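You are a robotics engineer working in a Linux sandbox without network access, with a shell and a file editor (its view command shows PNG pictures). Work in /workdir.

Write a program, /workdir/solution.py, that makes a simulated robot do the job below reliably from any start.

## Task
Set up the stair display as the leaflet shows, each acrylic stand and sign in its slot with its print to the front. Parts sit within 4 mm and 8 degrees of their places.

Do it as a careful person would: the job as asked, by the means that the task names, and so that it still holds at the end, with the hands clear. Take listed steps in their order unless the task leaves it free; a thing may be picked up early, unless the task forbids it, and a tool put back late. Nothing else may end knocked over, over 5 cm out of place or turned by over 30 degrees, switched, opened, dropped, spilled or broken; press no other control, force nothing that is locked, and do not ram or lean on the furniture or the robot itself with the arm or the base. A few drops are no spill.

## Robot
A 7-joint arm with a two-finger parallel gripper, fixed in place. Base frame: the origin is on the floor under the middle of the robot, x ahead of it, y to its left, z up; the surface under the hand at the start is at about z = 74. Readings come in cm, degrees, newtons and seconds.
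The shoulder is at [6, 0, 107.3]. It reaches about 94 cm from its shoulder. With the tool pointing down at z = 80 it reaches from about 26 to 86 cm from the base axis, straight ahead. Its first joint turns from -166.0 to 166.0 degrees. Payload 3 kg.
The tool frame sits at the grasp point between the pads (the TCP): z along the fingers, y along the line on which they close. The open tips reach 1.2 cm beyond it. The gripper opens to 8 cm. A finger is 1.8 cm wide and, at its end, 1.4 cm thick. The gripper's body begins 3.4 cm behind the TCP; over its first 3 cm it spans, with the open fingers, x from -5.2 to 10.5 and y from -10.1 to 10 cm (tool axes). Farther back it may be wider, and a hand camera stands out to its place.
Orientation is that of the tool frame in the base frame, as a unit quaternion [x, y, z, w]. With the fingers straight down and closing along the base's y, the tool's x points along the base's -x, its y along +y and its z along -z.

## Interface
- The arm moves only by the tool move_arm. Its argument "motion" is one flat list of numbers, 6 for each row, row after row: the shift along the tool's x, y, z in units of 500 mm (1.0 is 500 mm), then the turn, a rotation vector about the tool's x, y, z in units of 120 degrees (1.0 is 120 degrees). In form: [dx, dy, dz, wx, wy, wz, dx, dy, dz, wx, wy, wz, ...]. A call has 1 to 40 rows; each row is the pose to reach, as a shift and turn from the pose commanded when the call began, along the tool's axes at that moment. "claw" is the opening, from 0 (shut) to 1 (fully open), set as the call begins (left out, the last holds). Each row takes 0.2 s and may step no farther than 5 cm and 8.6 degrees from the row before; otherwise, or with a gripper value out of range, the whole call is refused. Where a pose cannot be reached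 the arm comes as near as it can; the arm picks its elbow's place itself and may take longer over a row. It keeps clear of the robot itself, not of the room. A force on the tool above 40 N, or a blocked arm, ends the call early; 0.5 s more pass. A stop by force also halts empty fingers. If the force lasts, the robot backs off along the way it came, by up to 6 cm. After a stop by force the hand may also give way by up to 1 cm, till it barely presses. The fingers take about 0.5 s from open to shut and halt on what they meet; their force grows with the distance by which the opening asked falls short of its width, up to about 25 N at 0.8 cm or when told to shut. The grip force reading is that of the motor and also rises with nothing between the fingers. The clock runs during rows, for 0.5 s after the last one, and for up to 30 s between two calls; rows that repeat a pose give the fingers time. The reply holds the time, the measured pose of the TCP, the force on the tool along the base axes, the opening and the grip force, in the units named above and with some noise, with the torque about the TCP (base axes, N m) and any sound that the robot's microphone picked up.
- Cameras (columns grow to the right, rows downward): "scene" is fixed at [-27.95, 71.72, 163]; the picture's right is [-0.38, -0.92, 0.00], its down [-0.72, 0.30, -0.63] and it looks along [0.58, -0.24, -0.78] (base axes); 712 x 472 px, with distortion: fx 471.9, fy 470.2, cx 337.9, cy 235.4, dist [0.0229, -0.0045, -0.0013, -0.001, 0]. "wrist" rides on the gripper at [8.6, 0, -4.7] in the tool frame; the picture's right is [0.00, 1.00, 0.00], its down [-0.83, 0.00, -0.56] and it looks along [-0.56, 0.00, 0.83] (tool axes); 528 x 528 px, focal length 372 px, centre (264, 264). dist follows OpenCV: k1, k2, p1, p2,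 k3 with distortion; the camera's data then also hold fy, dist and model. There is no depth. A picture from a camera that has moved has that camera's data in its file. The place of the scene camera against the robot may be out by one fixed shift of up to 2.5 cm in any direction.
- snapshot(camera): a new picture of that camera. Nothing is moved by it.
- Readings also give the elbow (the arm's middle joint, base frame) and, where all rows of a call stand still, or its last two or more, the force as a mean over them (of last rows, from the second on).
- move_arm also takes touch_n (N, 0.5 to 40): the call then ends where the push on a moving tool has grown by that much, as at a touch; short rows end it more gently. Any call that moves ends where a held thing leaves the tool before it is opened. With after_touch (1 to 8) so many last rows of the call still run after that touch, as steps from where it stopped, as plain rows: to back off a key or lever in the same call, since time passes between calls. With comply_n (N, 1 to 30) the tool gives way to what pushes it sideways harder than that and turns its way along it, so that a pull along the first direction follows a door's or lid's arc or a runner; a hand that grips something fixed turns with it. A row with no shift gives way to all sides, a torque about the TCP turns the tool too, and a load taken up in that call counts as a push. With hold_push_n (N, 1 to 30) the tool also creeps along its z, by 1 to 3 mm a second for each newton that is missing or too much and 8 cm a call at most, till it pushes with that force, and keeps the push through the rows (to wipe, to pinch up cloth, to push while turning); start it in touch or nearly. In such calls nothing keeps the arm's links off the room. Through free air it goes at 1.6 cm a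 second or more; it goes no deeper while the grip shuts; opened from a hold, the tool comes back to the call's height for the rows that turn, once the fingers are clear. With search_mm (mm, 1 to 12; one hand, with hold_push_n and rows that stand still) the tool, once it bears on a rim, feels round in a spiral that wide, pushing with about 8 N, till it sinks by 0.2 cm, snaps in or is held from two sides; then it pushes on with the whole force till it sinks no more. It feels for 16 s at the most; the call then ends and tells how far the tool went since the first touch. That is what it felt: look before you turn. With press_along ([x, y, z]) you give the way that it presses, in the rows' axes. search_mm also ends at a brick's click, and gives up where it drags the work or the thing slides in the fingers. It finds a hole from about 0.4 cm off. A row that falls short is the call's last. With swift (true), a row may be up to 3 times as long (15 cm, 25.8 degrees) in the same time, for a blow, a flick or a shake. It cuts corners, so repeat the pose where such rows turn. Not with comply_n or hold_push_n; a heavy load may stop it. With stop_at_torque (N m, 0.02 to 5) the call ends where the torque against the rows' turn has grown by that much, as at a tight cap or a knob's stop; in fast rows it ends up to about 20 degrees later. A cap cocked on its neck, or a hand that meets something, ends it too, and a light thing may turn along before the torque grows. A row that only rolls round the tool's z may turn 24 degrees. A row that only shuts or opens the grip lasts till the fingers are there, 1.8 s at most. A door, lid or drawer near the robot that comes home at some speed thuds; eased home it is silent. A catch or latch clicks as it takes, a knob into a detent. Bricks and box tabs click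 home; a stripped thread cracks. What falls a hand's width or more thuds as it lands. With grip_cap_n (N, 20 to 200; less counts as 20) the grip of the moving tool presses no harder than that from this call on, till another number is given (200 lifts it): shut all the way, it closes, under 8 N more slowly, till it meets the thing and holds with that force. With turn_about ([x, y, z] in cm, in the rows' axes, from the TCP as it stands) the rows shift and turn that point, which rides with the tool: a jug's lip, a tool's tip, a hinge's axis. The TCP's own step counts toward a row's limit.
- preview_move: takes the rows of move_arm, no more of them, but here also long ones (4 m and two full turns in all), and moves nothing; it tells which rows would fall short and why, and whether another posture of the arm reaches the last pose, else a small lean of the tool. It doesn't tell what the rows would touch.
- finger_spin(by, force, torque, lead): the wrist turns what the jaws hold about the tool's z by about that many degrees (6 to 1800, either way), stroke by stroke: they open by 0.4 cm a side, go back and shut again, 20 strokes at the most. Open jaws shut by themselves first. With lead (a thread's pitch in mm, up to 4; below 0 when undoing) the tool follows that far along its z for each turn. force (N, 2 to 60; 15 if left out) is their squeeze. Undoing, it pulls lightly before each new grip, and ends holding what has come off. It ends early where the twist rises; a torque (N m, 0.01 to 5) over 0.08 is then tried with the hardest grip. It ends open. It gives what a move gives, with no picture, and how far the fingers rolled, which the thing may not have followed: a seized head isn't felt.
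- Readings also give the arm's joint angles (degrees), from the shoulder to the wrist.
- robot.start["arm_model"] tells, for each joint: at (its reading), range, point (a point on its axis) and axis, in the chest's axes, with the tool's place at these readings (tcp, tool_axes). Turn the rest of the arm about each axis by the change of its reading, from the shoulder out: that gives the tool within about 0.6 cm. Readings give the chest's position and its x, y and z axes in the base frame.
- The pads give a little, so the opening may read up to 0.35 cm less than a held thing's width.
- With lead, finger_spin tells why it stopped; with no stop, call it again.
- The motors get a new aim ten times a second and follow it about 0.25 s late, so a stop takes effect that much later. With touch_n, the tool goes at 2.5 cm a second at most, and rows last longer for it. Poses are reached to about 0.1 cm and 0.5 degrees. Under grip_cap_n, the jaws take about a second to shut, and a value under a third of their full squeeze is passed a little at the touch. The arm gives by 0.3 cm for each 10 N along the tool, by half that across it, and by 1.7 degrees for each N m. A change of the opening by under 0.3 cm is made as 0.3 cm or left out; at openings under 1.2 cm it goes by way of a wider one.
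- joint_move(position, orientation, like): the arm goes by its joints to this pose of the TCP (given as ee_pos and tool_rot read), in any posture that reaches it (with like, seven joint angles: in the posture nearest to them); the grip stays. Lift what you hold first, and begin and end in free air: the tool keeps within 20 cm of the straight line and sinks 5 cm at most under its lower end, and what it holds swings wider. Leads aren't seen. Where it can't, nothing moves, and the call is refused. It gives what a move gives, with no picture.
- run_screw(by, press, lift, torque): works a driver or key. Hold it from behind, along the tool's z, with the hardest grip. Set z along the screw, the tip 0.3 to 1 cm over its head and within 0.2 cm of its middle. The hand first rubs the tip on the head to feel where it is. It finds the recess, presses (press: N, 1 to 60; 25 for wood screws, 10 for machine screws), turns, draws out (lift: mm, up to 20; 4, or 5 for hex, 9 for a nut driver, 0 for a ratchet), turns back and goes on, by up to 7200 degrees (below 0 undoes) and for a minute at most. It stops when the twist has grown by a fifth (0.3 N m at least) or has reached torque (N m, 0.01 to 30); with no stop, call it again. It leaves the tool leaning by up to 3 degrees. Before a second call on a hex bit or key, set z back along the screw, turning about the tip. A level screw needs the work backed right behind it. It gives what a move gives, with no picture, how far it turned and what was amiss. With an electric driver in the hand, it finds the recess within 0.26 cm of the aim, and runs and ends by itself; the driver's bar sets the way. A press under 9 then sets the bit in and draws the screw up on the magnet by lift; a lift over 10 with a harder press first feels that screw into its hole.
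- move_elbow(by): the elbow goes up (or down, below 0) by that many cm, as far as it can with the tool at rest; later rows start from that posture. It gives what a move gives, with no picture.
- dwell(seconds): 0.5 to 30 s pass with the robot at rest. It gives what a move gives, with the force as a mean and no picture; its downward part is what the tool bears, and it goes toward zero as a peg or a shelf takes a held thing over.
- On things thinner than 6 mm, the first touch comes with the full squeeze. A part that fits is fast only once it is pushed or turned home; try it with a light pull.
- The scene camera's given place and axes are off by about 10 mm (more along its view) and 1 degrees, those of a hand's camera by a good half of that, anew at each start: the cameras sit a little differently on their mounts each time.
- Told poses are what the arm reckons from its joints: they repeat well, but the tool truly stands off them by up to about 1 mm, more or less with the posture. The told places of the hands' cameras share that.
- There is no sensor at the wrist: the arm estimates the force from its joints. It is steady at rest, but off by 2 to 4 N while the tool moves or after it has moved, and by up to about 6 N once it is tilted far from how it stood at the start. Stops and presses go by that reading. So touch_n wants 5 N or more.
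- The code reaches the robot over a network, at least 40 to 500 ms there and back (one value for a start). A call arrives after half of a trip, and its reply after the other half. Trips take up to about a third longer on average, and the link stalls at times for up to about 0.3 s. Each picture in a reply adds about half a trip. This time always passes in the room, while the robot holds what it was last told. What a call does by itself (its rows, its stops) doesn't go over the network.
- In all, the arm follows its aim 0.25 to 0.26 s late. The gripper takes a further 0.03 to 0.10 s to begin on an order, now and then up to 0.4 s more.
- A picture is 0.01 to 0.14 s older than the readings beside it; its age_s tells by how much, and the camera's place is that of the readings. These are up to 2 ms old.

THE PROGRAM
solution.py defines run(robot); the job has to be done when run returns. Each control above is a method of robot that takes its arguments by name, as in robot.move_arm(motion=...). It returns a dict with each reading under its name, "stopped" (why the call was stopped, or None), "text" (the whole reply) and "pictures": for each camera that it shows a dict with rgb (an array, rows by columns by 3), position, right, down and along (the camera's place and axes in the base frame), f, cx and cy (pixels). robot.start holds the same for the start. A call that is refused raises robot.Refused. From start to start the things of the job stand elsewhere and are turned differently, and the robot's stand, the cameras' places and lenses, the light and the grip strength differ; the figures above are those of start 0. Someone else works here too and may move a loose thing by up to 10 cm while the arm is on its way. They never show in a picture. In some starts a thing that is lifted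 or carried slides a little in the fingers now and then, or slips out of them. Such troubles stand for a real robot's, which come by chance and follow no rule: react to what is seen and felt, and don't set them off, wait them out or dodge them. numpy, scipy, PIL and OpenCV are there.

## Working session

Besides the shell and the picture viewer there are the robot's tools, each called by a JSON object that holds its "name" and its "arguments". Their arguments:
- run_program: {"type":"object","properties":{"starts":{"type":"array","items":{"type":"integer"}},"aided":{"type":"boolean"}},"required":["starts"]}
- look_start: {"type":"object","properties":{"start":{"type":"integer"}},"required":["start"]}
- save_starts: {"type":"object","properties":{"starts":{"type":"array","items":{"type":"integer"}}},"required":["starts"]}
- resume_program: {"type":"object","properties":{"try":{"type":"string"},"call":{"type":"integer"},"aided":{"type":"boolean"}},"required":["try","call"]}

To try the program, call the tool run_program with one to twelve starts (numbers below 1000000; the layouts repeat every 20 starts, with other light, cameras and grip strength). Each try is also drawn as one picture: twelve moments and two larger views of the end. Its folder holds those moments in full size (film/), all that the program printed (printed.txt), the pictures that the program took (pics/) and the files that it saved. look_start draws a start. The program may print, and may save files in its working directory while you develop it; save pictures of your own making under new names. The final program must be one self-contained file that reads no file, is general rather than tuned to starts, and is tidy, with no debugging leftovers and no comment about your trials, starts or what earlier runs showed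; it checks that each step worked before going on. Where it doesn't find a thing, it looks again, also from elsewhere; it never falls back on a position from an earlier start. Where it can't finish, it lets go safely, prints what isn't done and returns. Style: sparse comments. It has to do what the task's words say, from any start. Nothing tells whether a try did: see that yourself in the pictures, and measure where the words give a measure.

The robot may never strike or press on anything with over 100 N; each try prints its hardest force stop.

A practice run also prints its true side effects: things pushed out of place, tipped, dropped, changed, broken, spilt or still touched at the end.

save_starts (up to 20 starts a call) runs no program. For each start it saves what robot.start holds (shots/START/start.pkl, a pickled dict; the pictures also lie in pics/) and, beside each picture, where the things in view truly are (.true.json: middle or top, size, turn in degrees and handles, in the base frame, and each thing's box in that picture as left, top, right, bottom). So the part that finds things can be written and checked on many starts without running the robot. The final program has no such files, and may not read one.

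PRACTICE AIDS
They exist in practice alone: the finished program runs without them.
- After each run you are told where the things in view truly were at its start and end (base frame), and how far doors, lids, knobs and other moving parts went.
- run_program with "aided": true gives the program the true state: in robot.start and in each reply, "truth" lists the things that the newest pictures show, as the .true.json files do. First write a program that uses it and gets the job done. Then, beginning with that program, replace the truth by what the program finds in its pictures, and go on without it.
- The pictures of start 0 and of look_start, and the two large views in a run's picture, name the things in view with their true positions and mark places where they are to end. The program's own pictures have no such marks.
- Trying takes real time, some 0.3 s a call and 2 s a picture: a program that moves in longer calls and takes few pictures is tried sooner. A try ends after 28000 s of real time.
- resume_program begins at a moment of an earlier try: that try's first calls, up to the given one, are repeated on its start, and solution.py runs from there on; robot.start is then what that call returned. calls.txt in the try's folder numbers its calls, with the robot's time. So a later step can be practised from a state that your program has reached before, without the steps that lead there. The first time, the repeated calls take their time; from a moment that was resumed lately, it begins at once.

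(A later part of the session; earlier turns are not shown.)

View /workdir/v/a.png

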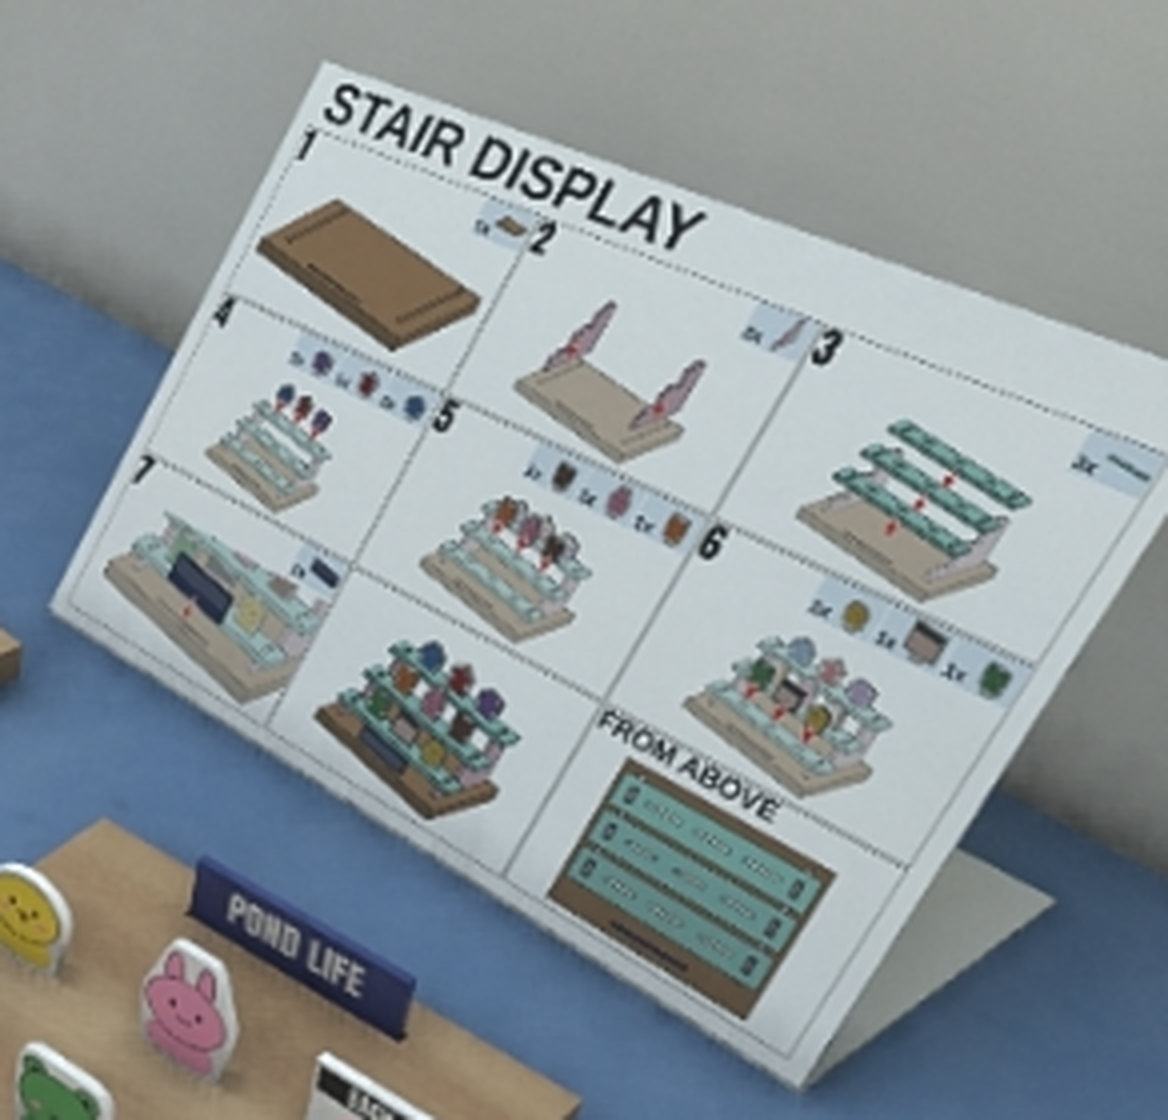

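View /workdir/runs/002_start4/pics/000_scene.png

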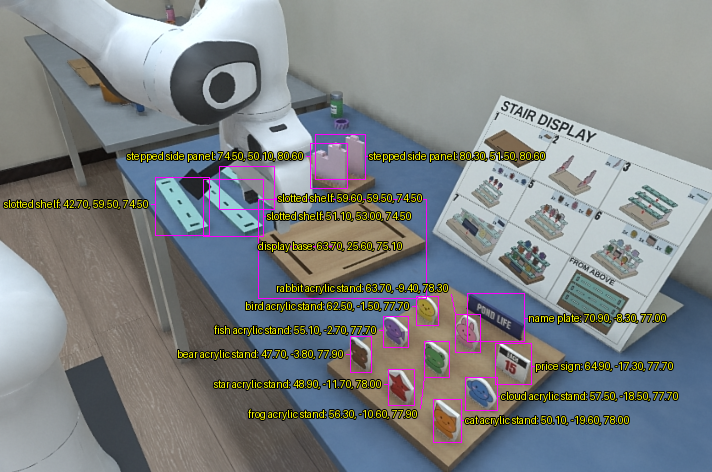

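```bash
cd /workdir; cat > v/leaf.py <<'E'
from PIL import Image
import pickle,json
boxes={3:(400,90,630,350),4:(430,90,712,355),7:(470,100,712,360),8:(400,115,580,295),9:(450,105,700,365),10:(470,40,712,365),11:(450,50,690,280),13:(450,50,712,320),2:(190,35,360,205)}
W=Image.new('RGB',(1800,1800))
for k,(i,b) in enumerate(boxes.items()):
    s=pickle.load(open(f'shots/{i}/start.pkl','rb'))
    im=Image.fromarray(s['pictures']['scene']['rgb']).crop(b).resize((600,600),Image.LANCZOS)
    W.paste(im,(600*(k%3),600*(k//3)))
W.save('v/a.png')
E
python3 v/leaf.py
```

```text
(no output)
```

View /workdir/v/a.png

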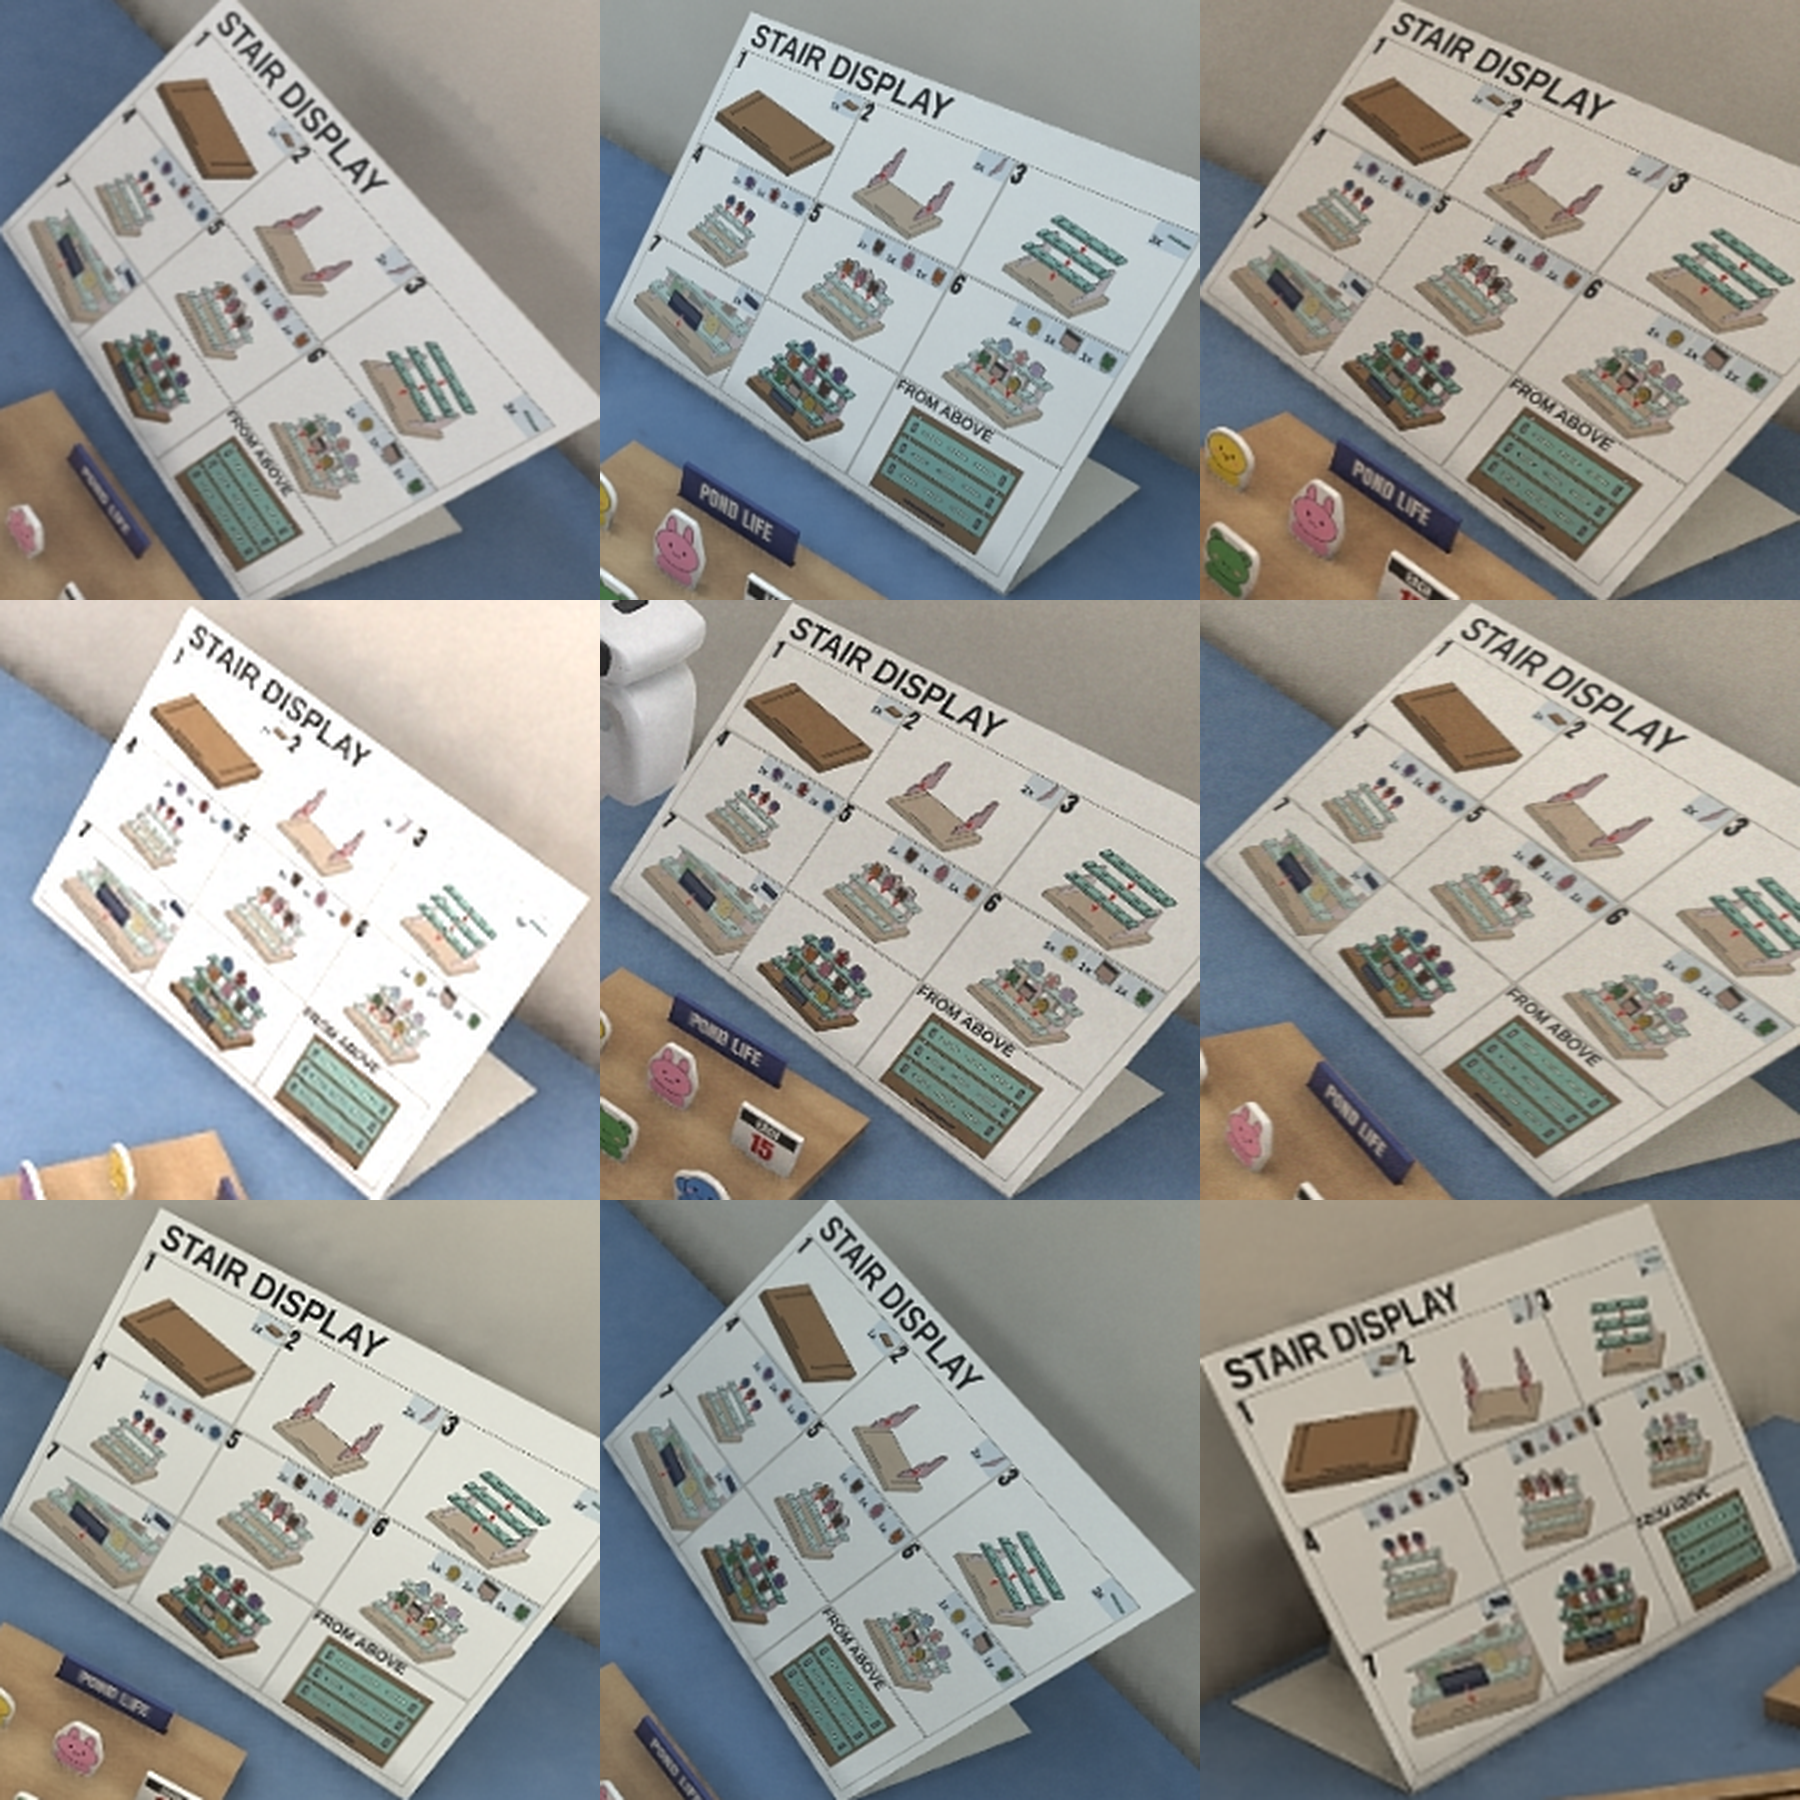

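```bash
cd /workdir; mkdir -p dev; cat > dev/mlib.py <<'E'
import numpy as np, pickle, time
from scipy.spatial.transform import Rotation as Rot

def rot(v): return Rot.from_rotvec(v).as_matrix()
def rotz(a): return rot([0,0,a])
def down(yaw): return rotz(yaw)@np.diag([-1.,1,-1])
CAMP=np.array([8.6,0,-4.7]); 
_a=np.arcsin(0.5628)
CAMR=np.array([[0,1,0],[-np.cos(_a),0,-np.sin(_a)],[-np.sin(_a),0,np.cos(_a)]]).T
class Arm:
    def __init__(s,robot):
        s.r=robot; s.take(robot.start); s.shots=[]
    def take(s,o):
        s.o=o; s.p=np.array(o['ee_pos'],float); s.R=Rot.from_quat(o['tool_rot']).as_matrix(); return o
    def go(s,p,R,step=4.5,turn=8.0,**kw):
        p=np.array(p,float)
        d=s.R.T@(p-s.p); w=Rot.from_matrix(s.R.T@R).as_rotvec(degrees=True)
        n=int(max(1,np.ceil(np.linalg.norm(d)/step),np.ceil(np.linalg.norm(w)/turn)))
        rows=[list(d*k/n/50)+list(w*k/n/120) for k in range(1,n+1)]
        t=time.time()
        o=s.take(s.r.move_arm(motion=[float(x) for r in rows for x in r],**kw))
        print('go',np.round(p,2),'->',s.p,'rot err',np.round(Rot.from_matrix(R.T@s.R).as_rotvec(degrees=True),2),o['stopped'],list(o['pictures']),'q',o['joint angles'],'t',o['clock'],round(time.time()-t,2))
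        return o
    def snap(s,tag=''):
        o=s.r.snapshot(camera='wrist')
        pic=dict(o['pictures']['wrist']); pic['tag']=tag; pic['p']=s.p.copy(); pic['R']=s.R.copy(); pic['q']=s.o['joint angles']; pic['truth']=o.get('truth'); pic['gap']=s.o['finger_gap']
        s.shots.append(pic); return o
    def view(s,target,az,elev,dist):
        # camera looks along azimuth az, elev below the horizon
        az,elev=np.radians(az),np.radians(elev)
        al=np.array([np.cos(az)*np.cos(elev),np.sin(az)*np.cos(elev),-np.sin(elev)])
        ri=np.array([-np.sin(az),np.cos(az),0]); dn=np.cross(al,ri)
        R=np.array([ri,dn,al]).T@CAMR.T
        return np.array(target)-al*dist-R@CAMP,R
    def save(s): pickle.dump(s.shots,open('shots.pkl','wb'))
E
cat > dev/ex1.py <<'E'
def run(robot):
    a=Arm(robot)
    T=robot.start['truth']
    print(T if not isinstance(T,dict) else T.keys())
    o=a.go(a.p+[0,0,5],a.R); print(o['text']); print(o.keys())
    o=a.snap('first'); print(o['text']); print(o.keys())
    b=np.array([61,17,76.])
    for az,el,d in [(10,56,35),(10,75,30),(10,88,30),(60,60,32),(100,60,32),(140,60,32),(100,80,28),(-40,60,32),(-80,60,32),(-40,80,26)]:
        a.go(*a.view(b,az,el,d)); a.snap('base')
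    a.go([55,10,105],down(0))
    for az,el,d in [(0,50,30),(0,70,30),(0,88,32),(-45,60,30),(-80,60,30),(45,60,30)]:
        a.go(*a.view([62,-16,78],az,el,d)); a.snap('tray')
    a.go([55,10,110],down(0))
    a.go(*a.view([86,12,88],0,35,40)); a.snap('leaf')
    a.go([50,35,105],down(0.5))
    for az,el,d in [(0,35,28),(0,55,28),(45,55,28),(90,55,28),(45,75,26)]:
        a.go(*a.view([70,54,81],az,el,d)); a.snap('rack')
    for az,el,d in [(0,60,25),(0,88,25),(90,60,25),(90,88,25),(45,60,40)]:
        a.go(*a.view([46,53,75],az,el,d)); a.snap('shelf')
    a.save()
E
cat dev/mlib.py dev/ex1.py > solution.py
```

```text
(no output)
```

{"name": "run_program", "arguments": {"starts": [2], "aided": true}}

```text
start 2: the program ran to its end; ended at 74 s after 59 calls; force stops 0; side effects: none; picture: runs/003_start2/film.png
truly, at the start (base frame, cm): display base middle [61.3, 16.9, 75.1], turned -39.0 degrees; stepped side panel middle [68.4, 53.9, 80.6], turned -89.0 degrees; stepped side panel middle [74.4, 54.0, 80.6], turned -89.0 degrees; slotted shelf middle [42.4, 50.7, 74.5], turned -86.0 degrees; slotted shelf middle [50.0, 56.1, 74.5], turned -86.0 degrees; slotted shelf middle [62.4, 49.5, 74.5], turned -90.0 degrees; frog acrylic stand middle [59.4, -16.3, 77.9], turned -86.0 degrees; price sign middle [67.5, -23.7, 77.7], turned -86.0 degrees; bird acrylic stand middle [66.2, -7.8, 77.7], turned -86.0 degrees; cat acrylic stand middle [52.5, -24.9, 78.0], turned -86.0 degrees; rabbit acrylic stand middle [66.9, -15.7, 78.3], turned -86.0 degrees; bear acrylic stand middle [51.3, -8.9, 77.9], turned -86.0 degrees; cloud acrylic stand middle [60.0, -24.3, 77.7], turned -86.0 degrees; star acrylic stand middle [51.9, -16.9, 78.0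], turned -86.0 degrees; fish acrylic stand middle [58.8, -8.4, 77.7], turned -86.0 degrees; name plate middle [74.1, -15.2, 77.0], turned -86.0 degrees
truly, at the end (base frame, cm): display base middle [61.3, 16.9, 75.1], turned -39.0 degrees; stepped side panel middle [68.4, 53.9, 80.6], turned -89.0 degrees; stepped side panel middle [74.4, 54.0, 80.6], turned -89.0 degrees; slotted shelf middle [42.4, 50.7, 74.5], turned -86.0 degrees; slotted shelf middle [50.0, 56.1, 74.5], turned -86.0 degrees; slotted shelf middle [62.4, 49.5, 74.5], turned -90.0 degrees; price sign middle [67.5, -23.7, 77.7], turned -86.0 degrees; bird acrylic stand middle [66.2, -7.8, 77.7], turned -86.0 degrees; cat acrylic stand middle [52.5, -24.9, 78.0], turned -86.0 degrees; rabbit acrylic stand middle [66.9, -15.7, 78.3], turned -86.0 degrees; bear acrylic stand middle [51.3, -8.9, 77.9], turned -86.0 degrees; cloud acrylic stand middle [60.0, -24.3, 77.7], turned -86.0 degrees; star acrylic stand middle [51.9, -16.9, 78.0], turned -86.0 degrees; fish acrylic stand middle [58.8, -8.4, 77.7], turned -86.0 degrees; name plate middle [74.1, -15.2, 77.0], turned -86.0 degrees
05  99.59] rot err [-0.16  0.34  0.33] None [] q [23.1, 17.5, -41.9, 110.1, 7.4, 70.9, -21.9] t 31.9 0.67
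go [ 65.65 -16.   101.42] -> [ 65.53 -16.04 101.38] rot err [ 0.06 -0.45 -0.22] None [] q [11.5, 42.2, -36.4, 70.9, 11.6, 103.6, -24.1] t 34.1 1.02
go [ 57.21 -11.21  98.66] -> [ 57.16 -11.17  98.7 ] rot err [ 0.12 -0.08 -0.07] None [] q [37.6, 5.7, -51.1, 126.4, 8.1, 53.9, 26.4] t 36.4 1.03
go [60.82 -9.33 98.66] -> [60.83 -9.33 98.63] rot err [0.42 0.18 0.27] None [] q [40.8, 13.1, -53.3, 120.7, 17.7, 54.7, 57.5] t 38.2 0.85
go [ 57.21 -20.79  98.66] -> [ 57.26 -20.84  98.68] rot err [ 0.19 -0.2  -0.07] None [] q [18.9, 9.5, -41.1, 122.2, 3.1, 52.0, -68.9] t 42.4 2.02
go [ 55.  10. 110.] -> [ 54.98  10.04 109.95] rot err [ 0.11 -0.23  0.23] None [] q [37.2, -10.4, -24.3, 125.0, -4.9, 64.4, 15.5] t 45.0 1.29
go [ 62.94  12.   109.59] -> [ 62.86  12.08 109.6 ] rot err [-0.06  0.36 -0.34] None [] q [36.1, -4.6, -23.1, 126.1, -9.9, 38.6, 19.0] t 46.4 0.69
go [ 50.  35. 105.] -> [ 50.17  34.92 104.99] rot err [ 0.06 -0.22  0.16] None [] q [47.0, 3.7, -8.9, 117.3, 0.7, 58.9, 9.3] t 49.2 1.34
go [56.77 54.   95.71] -> [56.7  54.04 95.65] rot err [0.04 0.24 0.23] None [] q [62.4, 35.3, -16.0, 90.8, -9.7, 42.1, 56.9] t 50.9 1.12
go [62.6  54.   99.35] -> [62.53 54.13 99.42] rot err [-0.   -0.05 -0.23] None [] q [47.5, 52.2, -7.1, 50.4, 5.1, 77.1, 41.8] t 53.1 1.05
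go [64.77 48.77 99.35] -> [64.78 48.76 99.36] rot err [ 0.05  0.03 -0.18] None [] q [39.9, 45.1, -0.3, 62.6, 0.2, 71.6, -5.6] t 55.4 1.03
go [70.   46.6  99.35] -> [69.96 46.62 99.31] rot err [ 0.24  0.02 -0.16] None [] q [33.3, 56.9, 6.2, 42.1, -4.8, 80.6, -52.6] t 57.4 0.96
go [69.89 53.89 98.84] -> [69.88 47.03 99.26] rot err [  6.77 -17.73 -41.55] None [] q [35.0, 65.9, 5.2, 25.4, -4.8, 89.5, -49.7] t 58.6 0.57
go [41.73 53.   91.33] -> [41.71 53.06 91.36] rot err [-0.    0.11  0.11] None [] q [61.1, 27.4, -6.4, 104.0, 8.4, 51.5, 50.1] t 62.8 1.9
go [49.89 53.   91.42] -> [49.92 53.01 91.36] rot err [-0.11 -0.09 -0.03] None [] q [44.1, 51.5, -0.3, 62.4, 21.9, 90.4, 39.3] t 65.2 1.05
go [46.   48.73 91.33] -> [45.97 48.8  91.4 ] rot err [-0.32  0.29 -0.09] None [] q [44.5, 26.6, 7.4, 105.2, -7.4, 52.3, -34.1] t 68.5 1.54
go [46.   56.89 91.42] -> [46.05 56.79 91.39] rot err [ 0.37 -0.15  0.19] None [] q [59.5, 61.2, 0.9, 44.4, -16.9, 102.3, -29.4] t 71.0 1.14
go [ 37.68  44.68 104.32] -> [ 37.71  44.66 104.42] rot err [0.03 0.11 0.55] None [] q [53.1, 3.9, 1.3, 116.9, 0.6, 63.7, 9.6] t 73.5 1.15
```

```bash
cd /workdir; ls runs/003_start2 runs/003_start2/pics | head -60; head -c 5000 runs/003_start2/printed.txt | cut -c1-600
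```

```text
runs/003_start2:
calls.txt
film
film.png
pics
printed.txt
shots.pkl
solution.py

runs/003_start2/pics:
000_scene.json
000_scene.png
000_wrist.json
000_wrist.png
002_wrist.json
002_wrist.png
004_wrist.json
004_wrist.png
007_wrist.json
007_wrist.png
009_wrist.json
009_wrist.png
011_wrist.json
011_wrist.png
014_wrist.json
014_wrist.png
016_wrist.json
016_wrist.png
018_wrist.json
018_wrist.png
021_wrist.json
021_wrist.png
023_wrist.json
023_wrist.png
025_wrist.json
025_wrist.png
029_wrist.json
029_wrist.png
031_wrist.json
031_wrist.png
034_wrist.json
034_wrist.png
036_wrist.json
036_wrist.png
038_wrist.json
038_wrist.png
041_wrist.json
041_wrist.png
044_wrist.json
044_wrist.png
048_wrist.json
048_wrist.png
050_wrist.json
050_wrist.png
053_wrist.json
053_wrist.png
055_wrist.json
055_wrist.png
057_wrist.json
057_wrist.png
[{'name': 'display base', 'centre': [61.3, 16.9, 75.1], 'size': [27.0, 20.0, 2.2], 'yaw': -39.0, 'tilt': 0, 'foot_top_z': [74.0, 76.2]}, {'name': 'stepped side panel', 'centre': [68.4, 53.9, 80.6], 'size': [15.6, 0.8, 11.2], 'yaw': -89.0, 'tilt': 0, 'foot_top_z': [75.0, 86.2]}, {'name': 'stepped side panel', 'centre': [74.4, 54.0, 80.6], 'size': [15.6, 0.8, 11.2], 'yaw': -89.0, 'tilt': 0, 'foot_top_z': [75.0, 86.2]}, {'name': 'slotted shelf', 'centre': [42.4, 50.7, 74.5], 'size': [25.6, 4.4, 1.0], 'yaw': -86.0, 'tilt': 0, 'foot_top_z': [74.0, 75.0]}, {'name': 'slotted shelf', 'centre': [50.0, 
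go [ 42.73 -31.14 113.85] -> [ 42.7  -31.13 113.83] rot err [0. 0. 0.] None [] q [15.7, -22.6, -49.4, 123.5, -17.9, 72.5, -26.0] t 1.0 0.53
clock: 1.0
ee_pos: [42.7, -31.13, 113.83]
tool_rot: [-0.002, 1.0, -0.001, 0.0]
contact_force: [0.2, -1.0, -0.5]
wrist_torque: [0.12, 0.07, -0.07]
finger_gap: 8.0
grip_force: 0.1
joint angles: [15.7, -22.6, -49.4, 123.5, -17.9, 72.5, -26.0]
elbow: [0.82, -8.0, 138.51]
joints allow a turn about the tool's z of: [150.0, -210.0]
chest position: [-0.02, 0.01, 107.31]
chest axes: [[1.0, 0.0, 0.0], [0.0, 1.0, 0.0], [0.0, 0.0, 1.0]]
dict_keys(['stopped', 'text', 'clock', 'ee_pos', 'tool_rot', 'contact_force', 'wrist_torque', 'finger_gap', 'grip_force', 'joint angles', 'elbow', "joints allow a turn about the tool's z of", 'chest position', 'chest axes', 'truth', 'pictures'])
taken
dict_keys(['stopped', 'text', 'taken', 'truth', 'pictures'])
go [ 50.17  15.09 100.28] -> [ 50.26  15.01 100.37] rot err [-0.01 -0.14 -0.1 ] None [] q [36.6, -9.1, -17.7, 139.2, -3.6, 49.6, 11.3] t 4.8 1.79
go [59.82 16.79 97.71] -> [59.77 16.8  97.73] rot err [-0.1  -0.06  0.21] None [] q [33.2, 20.2, -18.4, 104.1, 8.1, 76.2, 1.6] t 7.0 1.02
go [64.66 17.65 97.42] -> [64.77 17.67 97.26] rot err [0.01 0.3  0.2 ] None [] q [27.1, 40.3, -16.5, 73.3, 11.4, 100.5, 0.2] t 9.1 0.93
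go [57.11 10.27 98.39] -> [57.03 10.32 98.41] rot err [ 0.23 -0.28 -0.15] None [] q [29.6, 2.9, -17.5, 128.3, -2.8, 51.5, -46.4] t 11.5 1.08
go [62.35  9.35 98.39] -> [62.41  9.28 98.35] rot err [-0.53 -0.07 -0.09] None [] q [25.3, 10.3, -15.4, 119.3, -1.8, 51.3, -88.9] t 13.3 0.9
go [66.95 12.   98.39] -> [66.91 12.   98.41] rot err [ 0.13  0.1  -0.22] None [] q [20.8, 16.4, -9.5, 111.1, -1.0, 50.0, -127.8] t 15.2 0.87
go [60.82 18.03 95.76] -> [60.85 18.05 95.8 ] rot err [0.32 0.12 0.44] None [] q [41.5, 16.7, -18.3, 115.3, -22.4, 56.6, -62.2] t 17.2 0.98
go [55.05 22.   98.39] -> [55.07 22.01 98.4 ] rot err [0.19 0.31 0.29] None [] q [46.4, 5.9, -23.6, 124.9, 8.1, 52.2, 58.0] t 21.7 2.1
go [59.65 24.65 98.39] -> [59.65 24.68 98.32] rot err [ 0.22 -0.08 -0.31] None [] q [51.5, 14.1, -29.0, 115.9, 14.0, 51.8, 94.2] t 23.5 0.86
go [62.07 16.1  93.79] -> [62.09 16.15 93.86] rot err [-0.37  0.12 -0.5 ] None [] q [30.4, 25.0, -22.3, 105.0, 29.2, 71.2, 34.0] t 25.6 0.99
go [ 55.  10. 105.] -> [ 54.98  10.09 104.95] rot err [ 0.57 -0.11  0.34] None [] q [35.3, -7.3, -23.0, 129.7, -4.1, 57.1, 15.0] t 27.6 0.98
go [ 51.74 -16.    97.17] -> [ 51.76 -15.99  97.14] rot err [-0.13  0.02 -0.22] None [] q [24.5, -6.5, -44.4, 141.8, -4.1, 37.6, -17.0] t 30.4 1.59
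go [ 58.92 -16.    99.52] -> [ 59.   -16.05  99.59] rot err [-0.16  0.34  0.33] None [] q [23.1, 17.5, -41.9, 110.1, 7.4, 70.9, -21.9] t 31.9 0.67
go [ 65.65 -16.   101.42] -> [ 65.53 -16.04 101.38] rot er
```

```bash
cd /workdir; cat > dev/mont.py <<'E'
import sys,pickle
from PIL import Image,ImageDraw
def mont(ims,out,cols=3,scale=1.0,labels=None):
    ims=[Image.fromarray(i) if not isinstance(i,Image.Image) else i for i in ims]
    w,h=int(max(i.width for i in ims)*scale),int(max(i.height for i in ims)*scale)
    W=Image.new('RGB',(w*cols,h*((len(ims)+cols-1)//cols)))
    for k,i in enumerate(ims):
        j=i.resize((int(i.width*scale),int(i.height*scale)),Image.LANCZOS) if scale!=1 else i.copy()
        if labels: ImageDraw.Draw(j).text((3,3),str(labels[k]),fill=(255,255,0))
        W.paste(j,(w*(k%cols),h*(k//cols)))
    W.save(out)
if __name__=='__main__':
    S=pickle.load(open(sys.argv[1],'rb')); idx=[int(x) for x in sys.argv[3].split(',')]
    mont([S[i]['rgb'] for i in idx],sys.argv[2],int(sys.argv[4]) if len(sys.argv)>4 else 3,float(sys.argv[5]) if len(sys.argv)>5 else 1,idx)
E
python3 dev/mont.py runs/003_start2/shots.pkl v/a.png 1,3,5,10,11,13
python3 dev/mont.py runs/003_start2/shots.pkl v/b.png 18,19,21,23,24,26
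python3 dev/mont.py runs/003_start2/shots.pkl v/c.png 17 1 2.5
python3 -c "
import pickle
S=pickle.load(open('runs/003_start2/shots.pkl','rb'))
print({k:v for k,v in S[3].items() if k not in ('rgb','truth')})"
```

```text
{'position': array([ 60.2 ,  16.81, 105.84]), 'right': array([-0.1709,  0.9853, -0.0026]), 'down': array([0.9848, 0.1708, 0.0309]), 'along': array([ 0.0309,  0.0027, -0.9995]), 'f': 372.2, 'cx': 264.0, 'cy': 264.0, 'age_s': 0.038, 'tag': 'base', 'p': array([64.77, 17.67, 97.26]), 'R': array([[-0.83072205, -0.17088335, -0.52981105],
       [-0.14295895,  0.98528914, -0.09363784],
       [ 0.53801823, -0.00204579, -0.84293072]]), 'q': [27.1, 40.3, -16.5, 73.3, 11.4, 100.5, 0.2], 'gap': 8.0}
```

View /workdir/v/a.png

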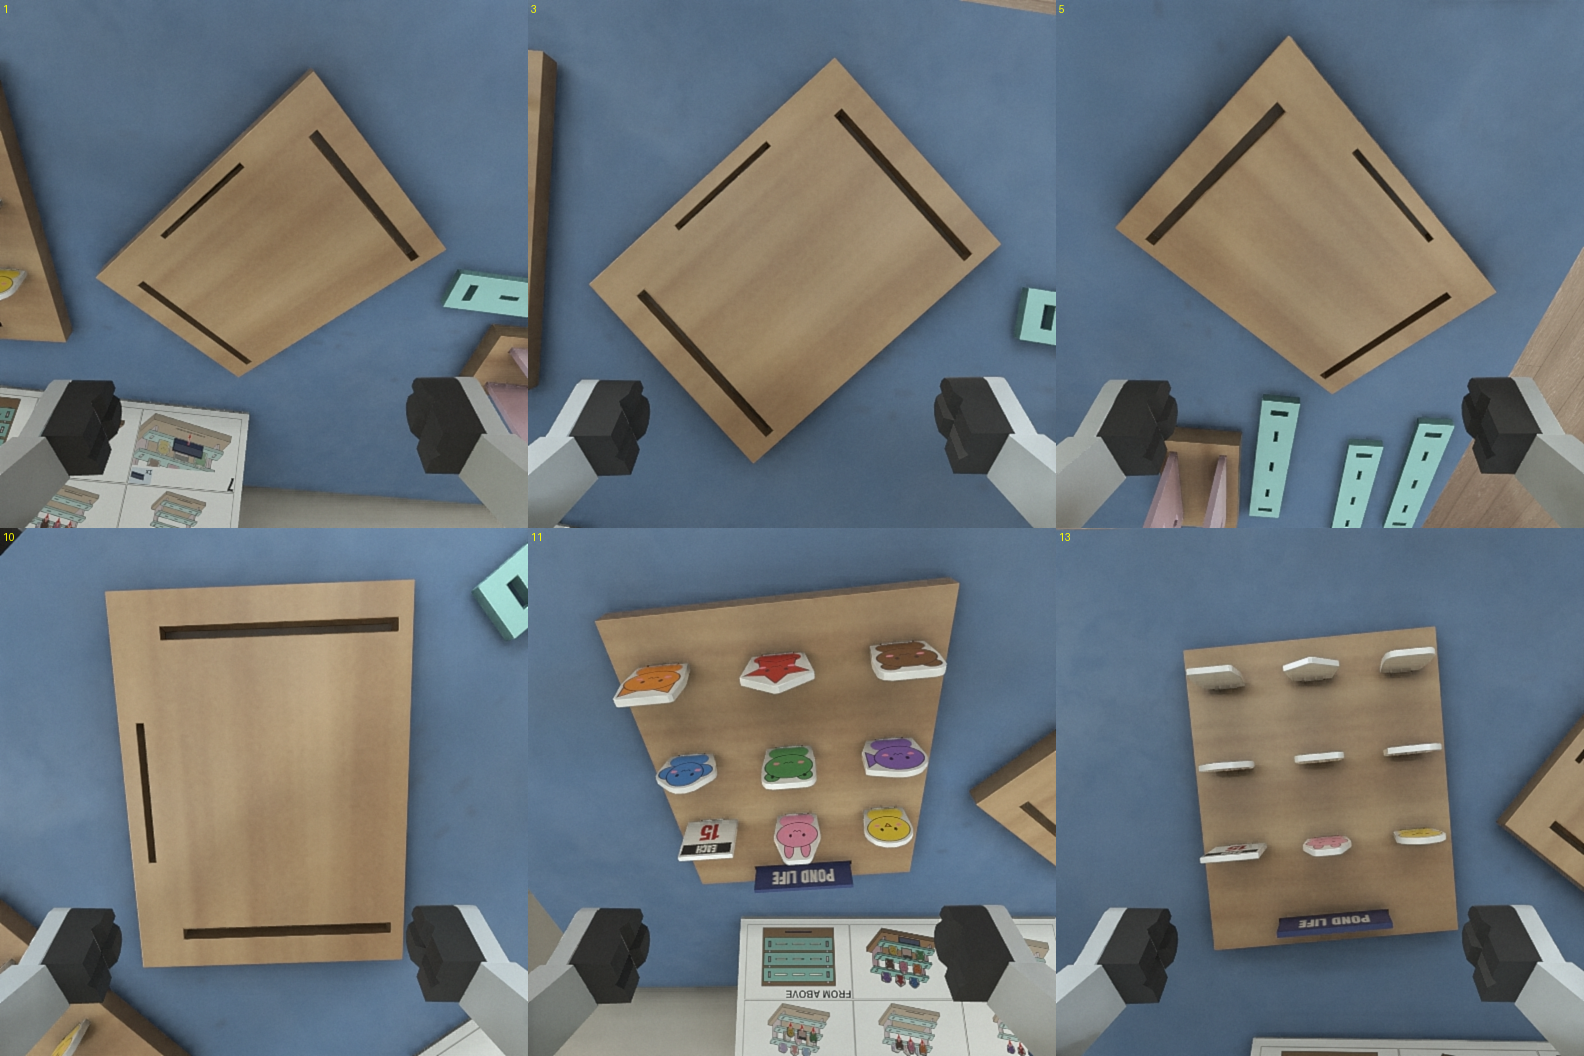

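View /workdir/v/b.png

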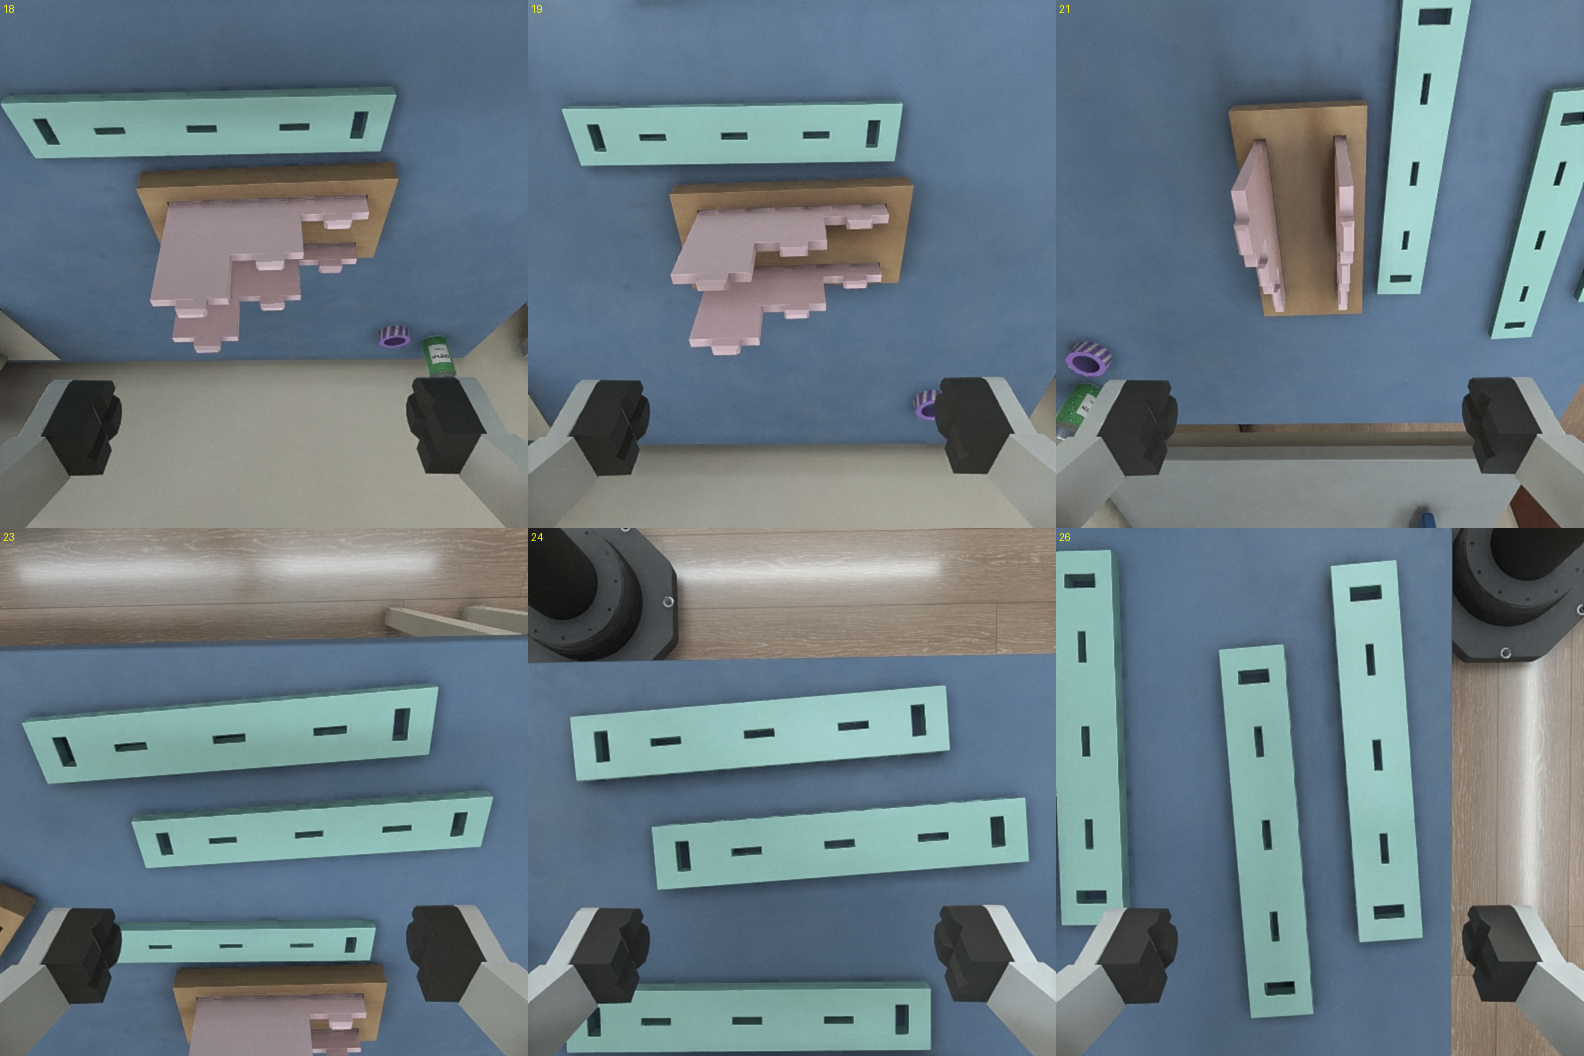

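View /workdir/v/c.png

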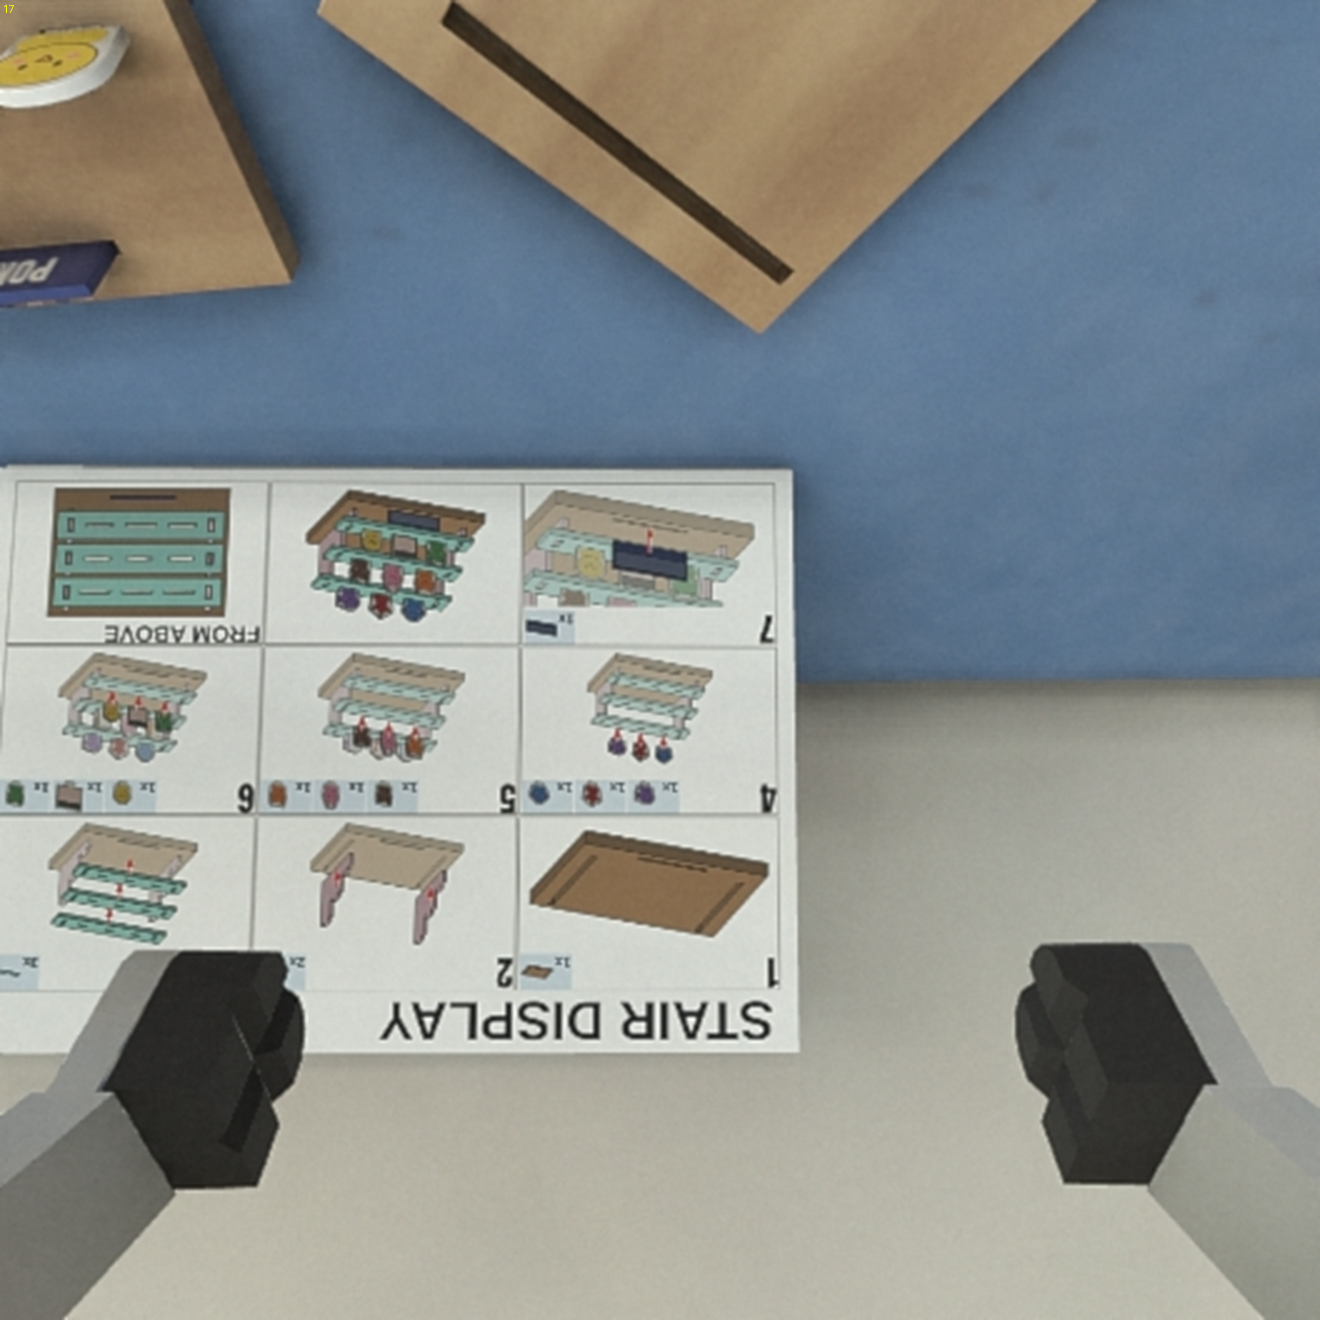

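```bash
cd /workdir; cat > dev/rect.py <<'E'
import numpy as np,cv2,pickle,sys
sys.path.insert(0,'dev')
from mont import mont
S=pickle.load(open('runs/003_start2/shots.pkl','rb'))
def proj(s,P):
    R=np.array([s['right'],s['down'],s['along']]); c=(P-s['position'])@R.T
    return np.stack([s['f']*c[...,0]/c[...,2]+s['cx']-.5,s['f']*c[...,1]/c[...,2]+s['cy']-.5],-1)
def rect(s,o,ex,ey,xr,yr,res):
    xs=np.arange(xr[0],xr[1],1/res); ys=np.arange(yr[1],yr[0],-1/res)
    P=np.array(o)+xs[None,:,None]*np.array(ex)+ys[:,None,None]*np.array(ey)
    uv=proj(s,P).astype(np.float32)
    im=cv2.remap(s['rgb'],uv[...,0],uv[...,1],cv2.INTER_CUBIC)
    for x in range(int(np.ceil(xr[0])),int(xr[1])+1):
        cv2.line(im,(int((x-xr[0])*res),0),(int((x-xr[0])*res),8 if x%5 else 20),(255,255,0),1)
    for y in range(int(np.ceil(yr[0])),int(yr[1])+1):
        cv2.line(im,(0,int((yr[1]-y)*res)),(8 if y%5 else 20,int((yr[1]-y)*res)),(255,255,0),1)
    return im
def d(a): a=np.radians(a); return np.array([np.cos(a),np.sin(a),0])
if __name__=='__main__':
    ims=[rect(S[3],[61.3,16.9,76.2],d(-39),d(51),(-15,15),(-11,11),25),
    rect(S[24],[42.4,50.7,75],d(-86),d(4),(-15,15),(-11,11),25),
    rect(S[18],[68.0,53.9,75],d(-89),[0,0,1],(-10,10),(-1,13.6),37.5),
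    rect(S[11],[51.65,-16.9,75],d(-86),[0,0,1],(-12,12),(-1,16),31)]
    mont(ims,'v/a.png',2)
E
python3 dev/rect.py
```

```text
(no output)
```

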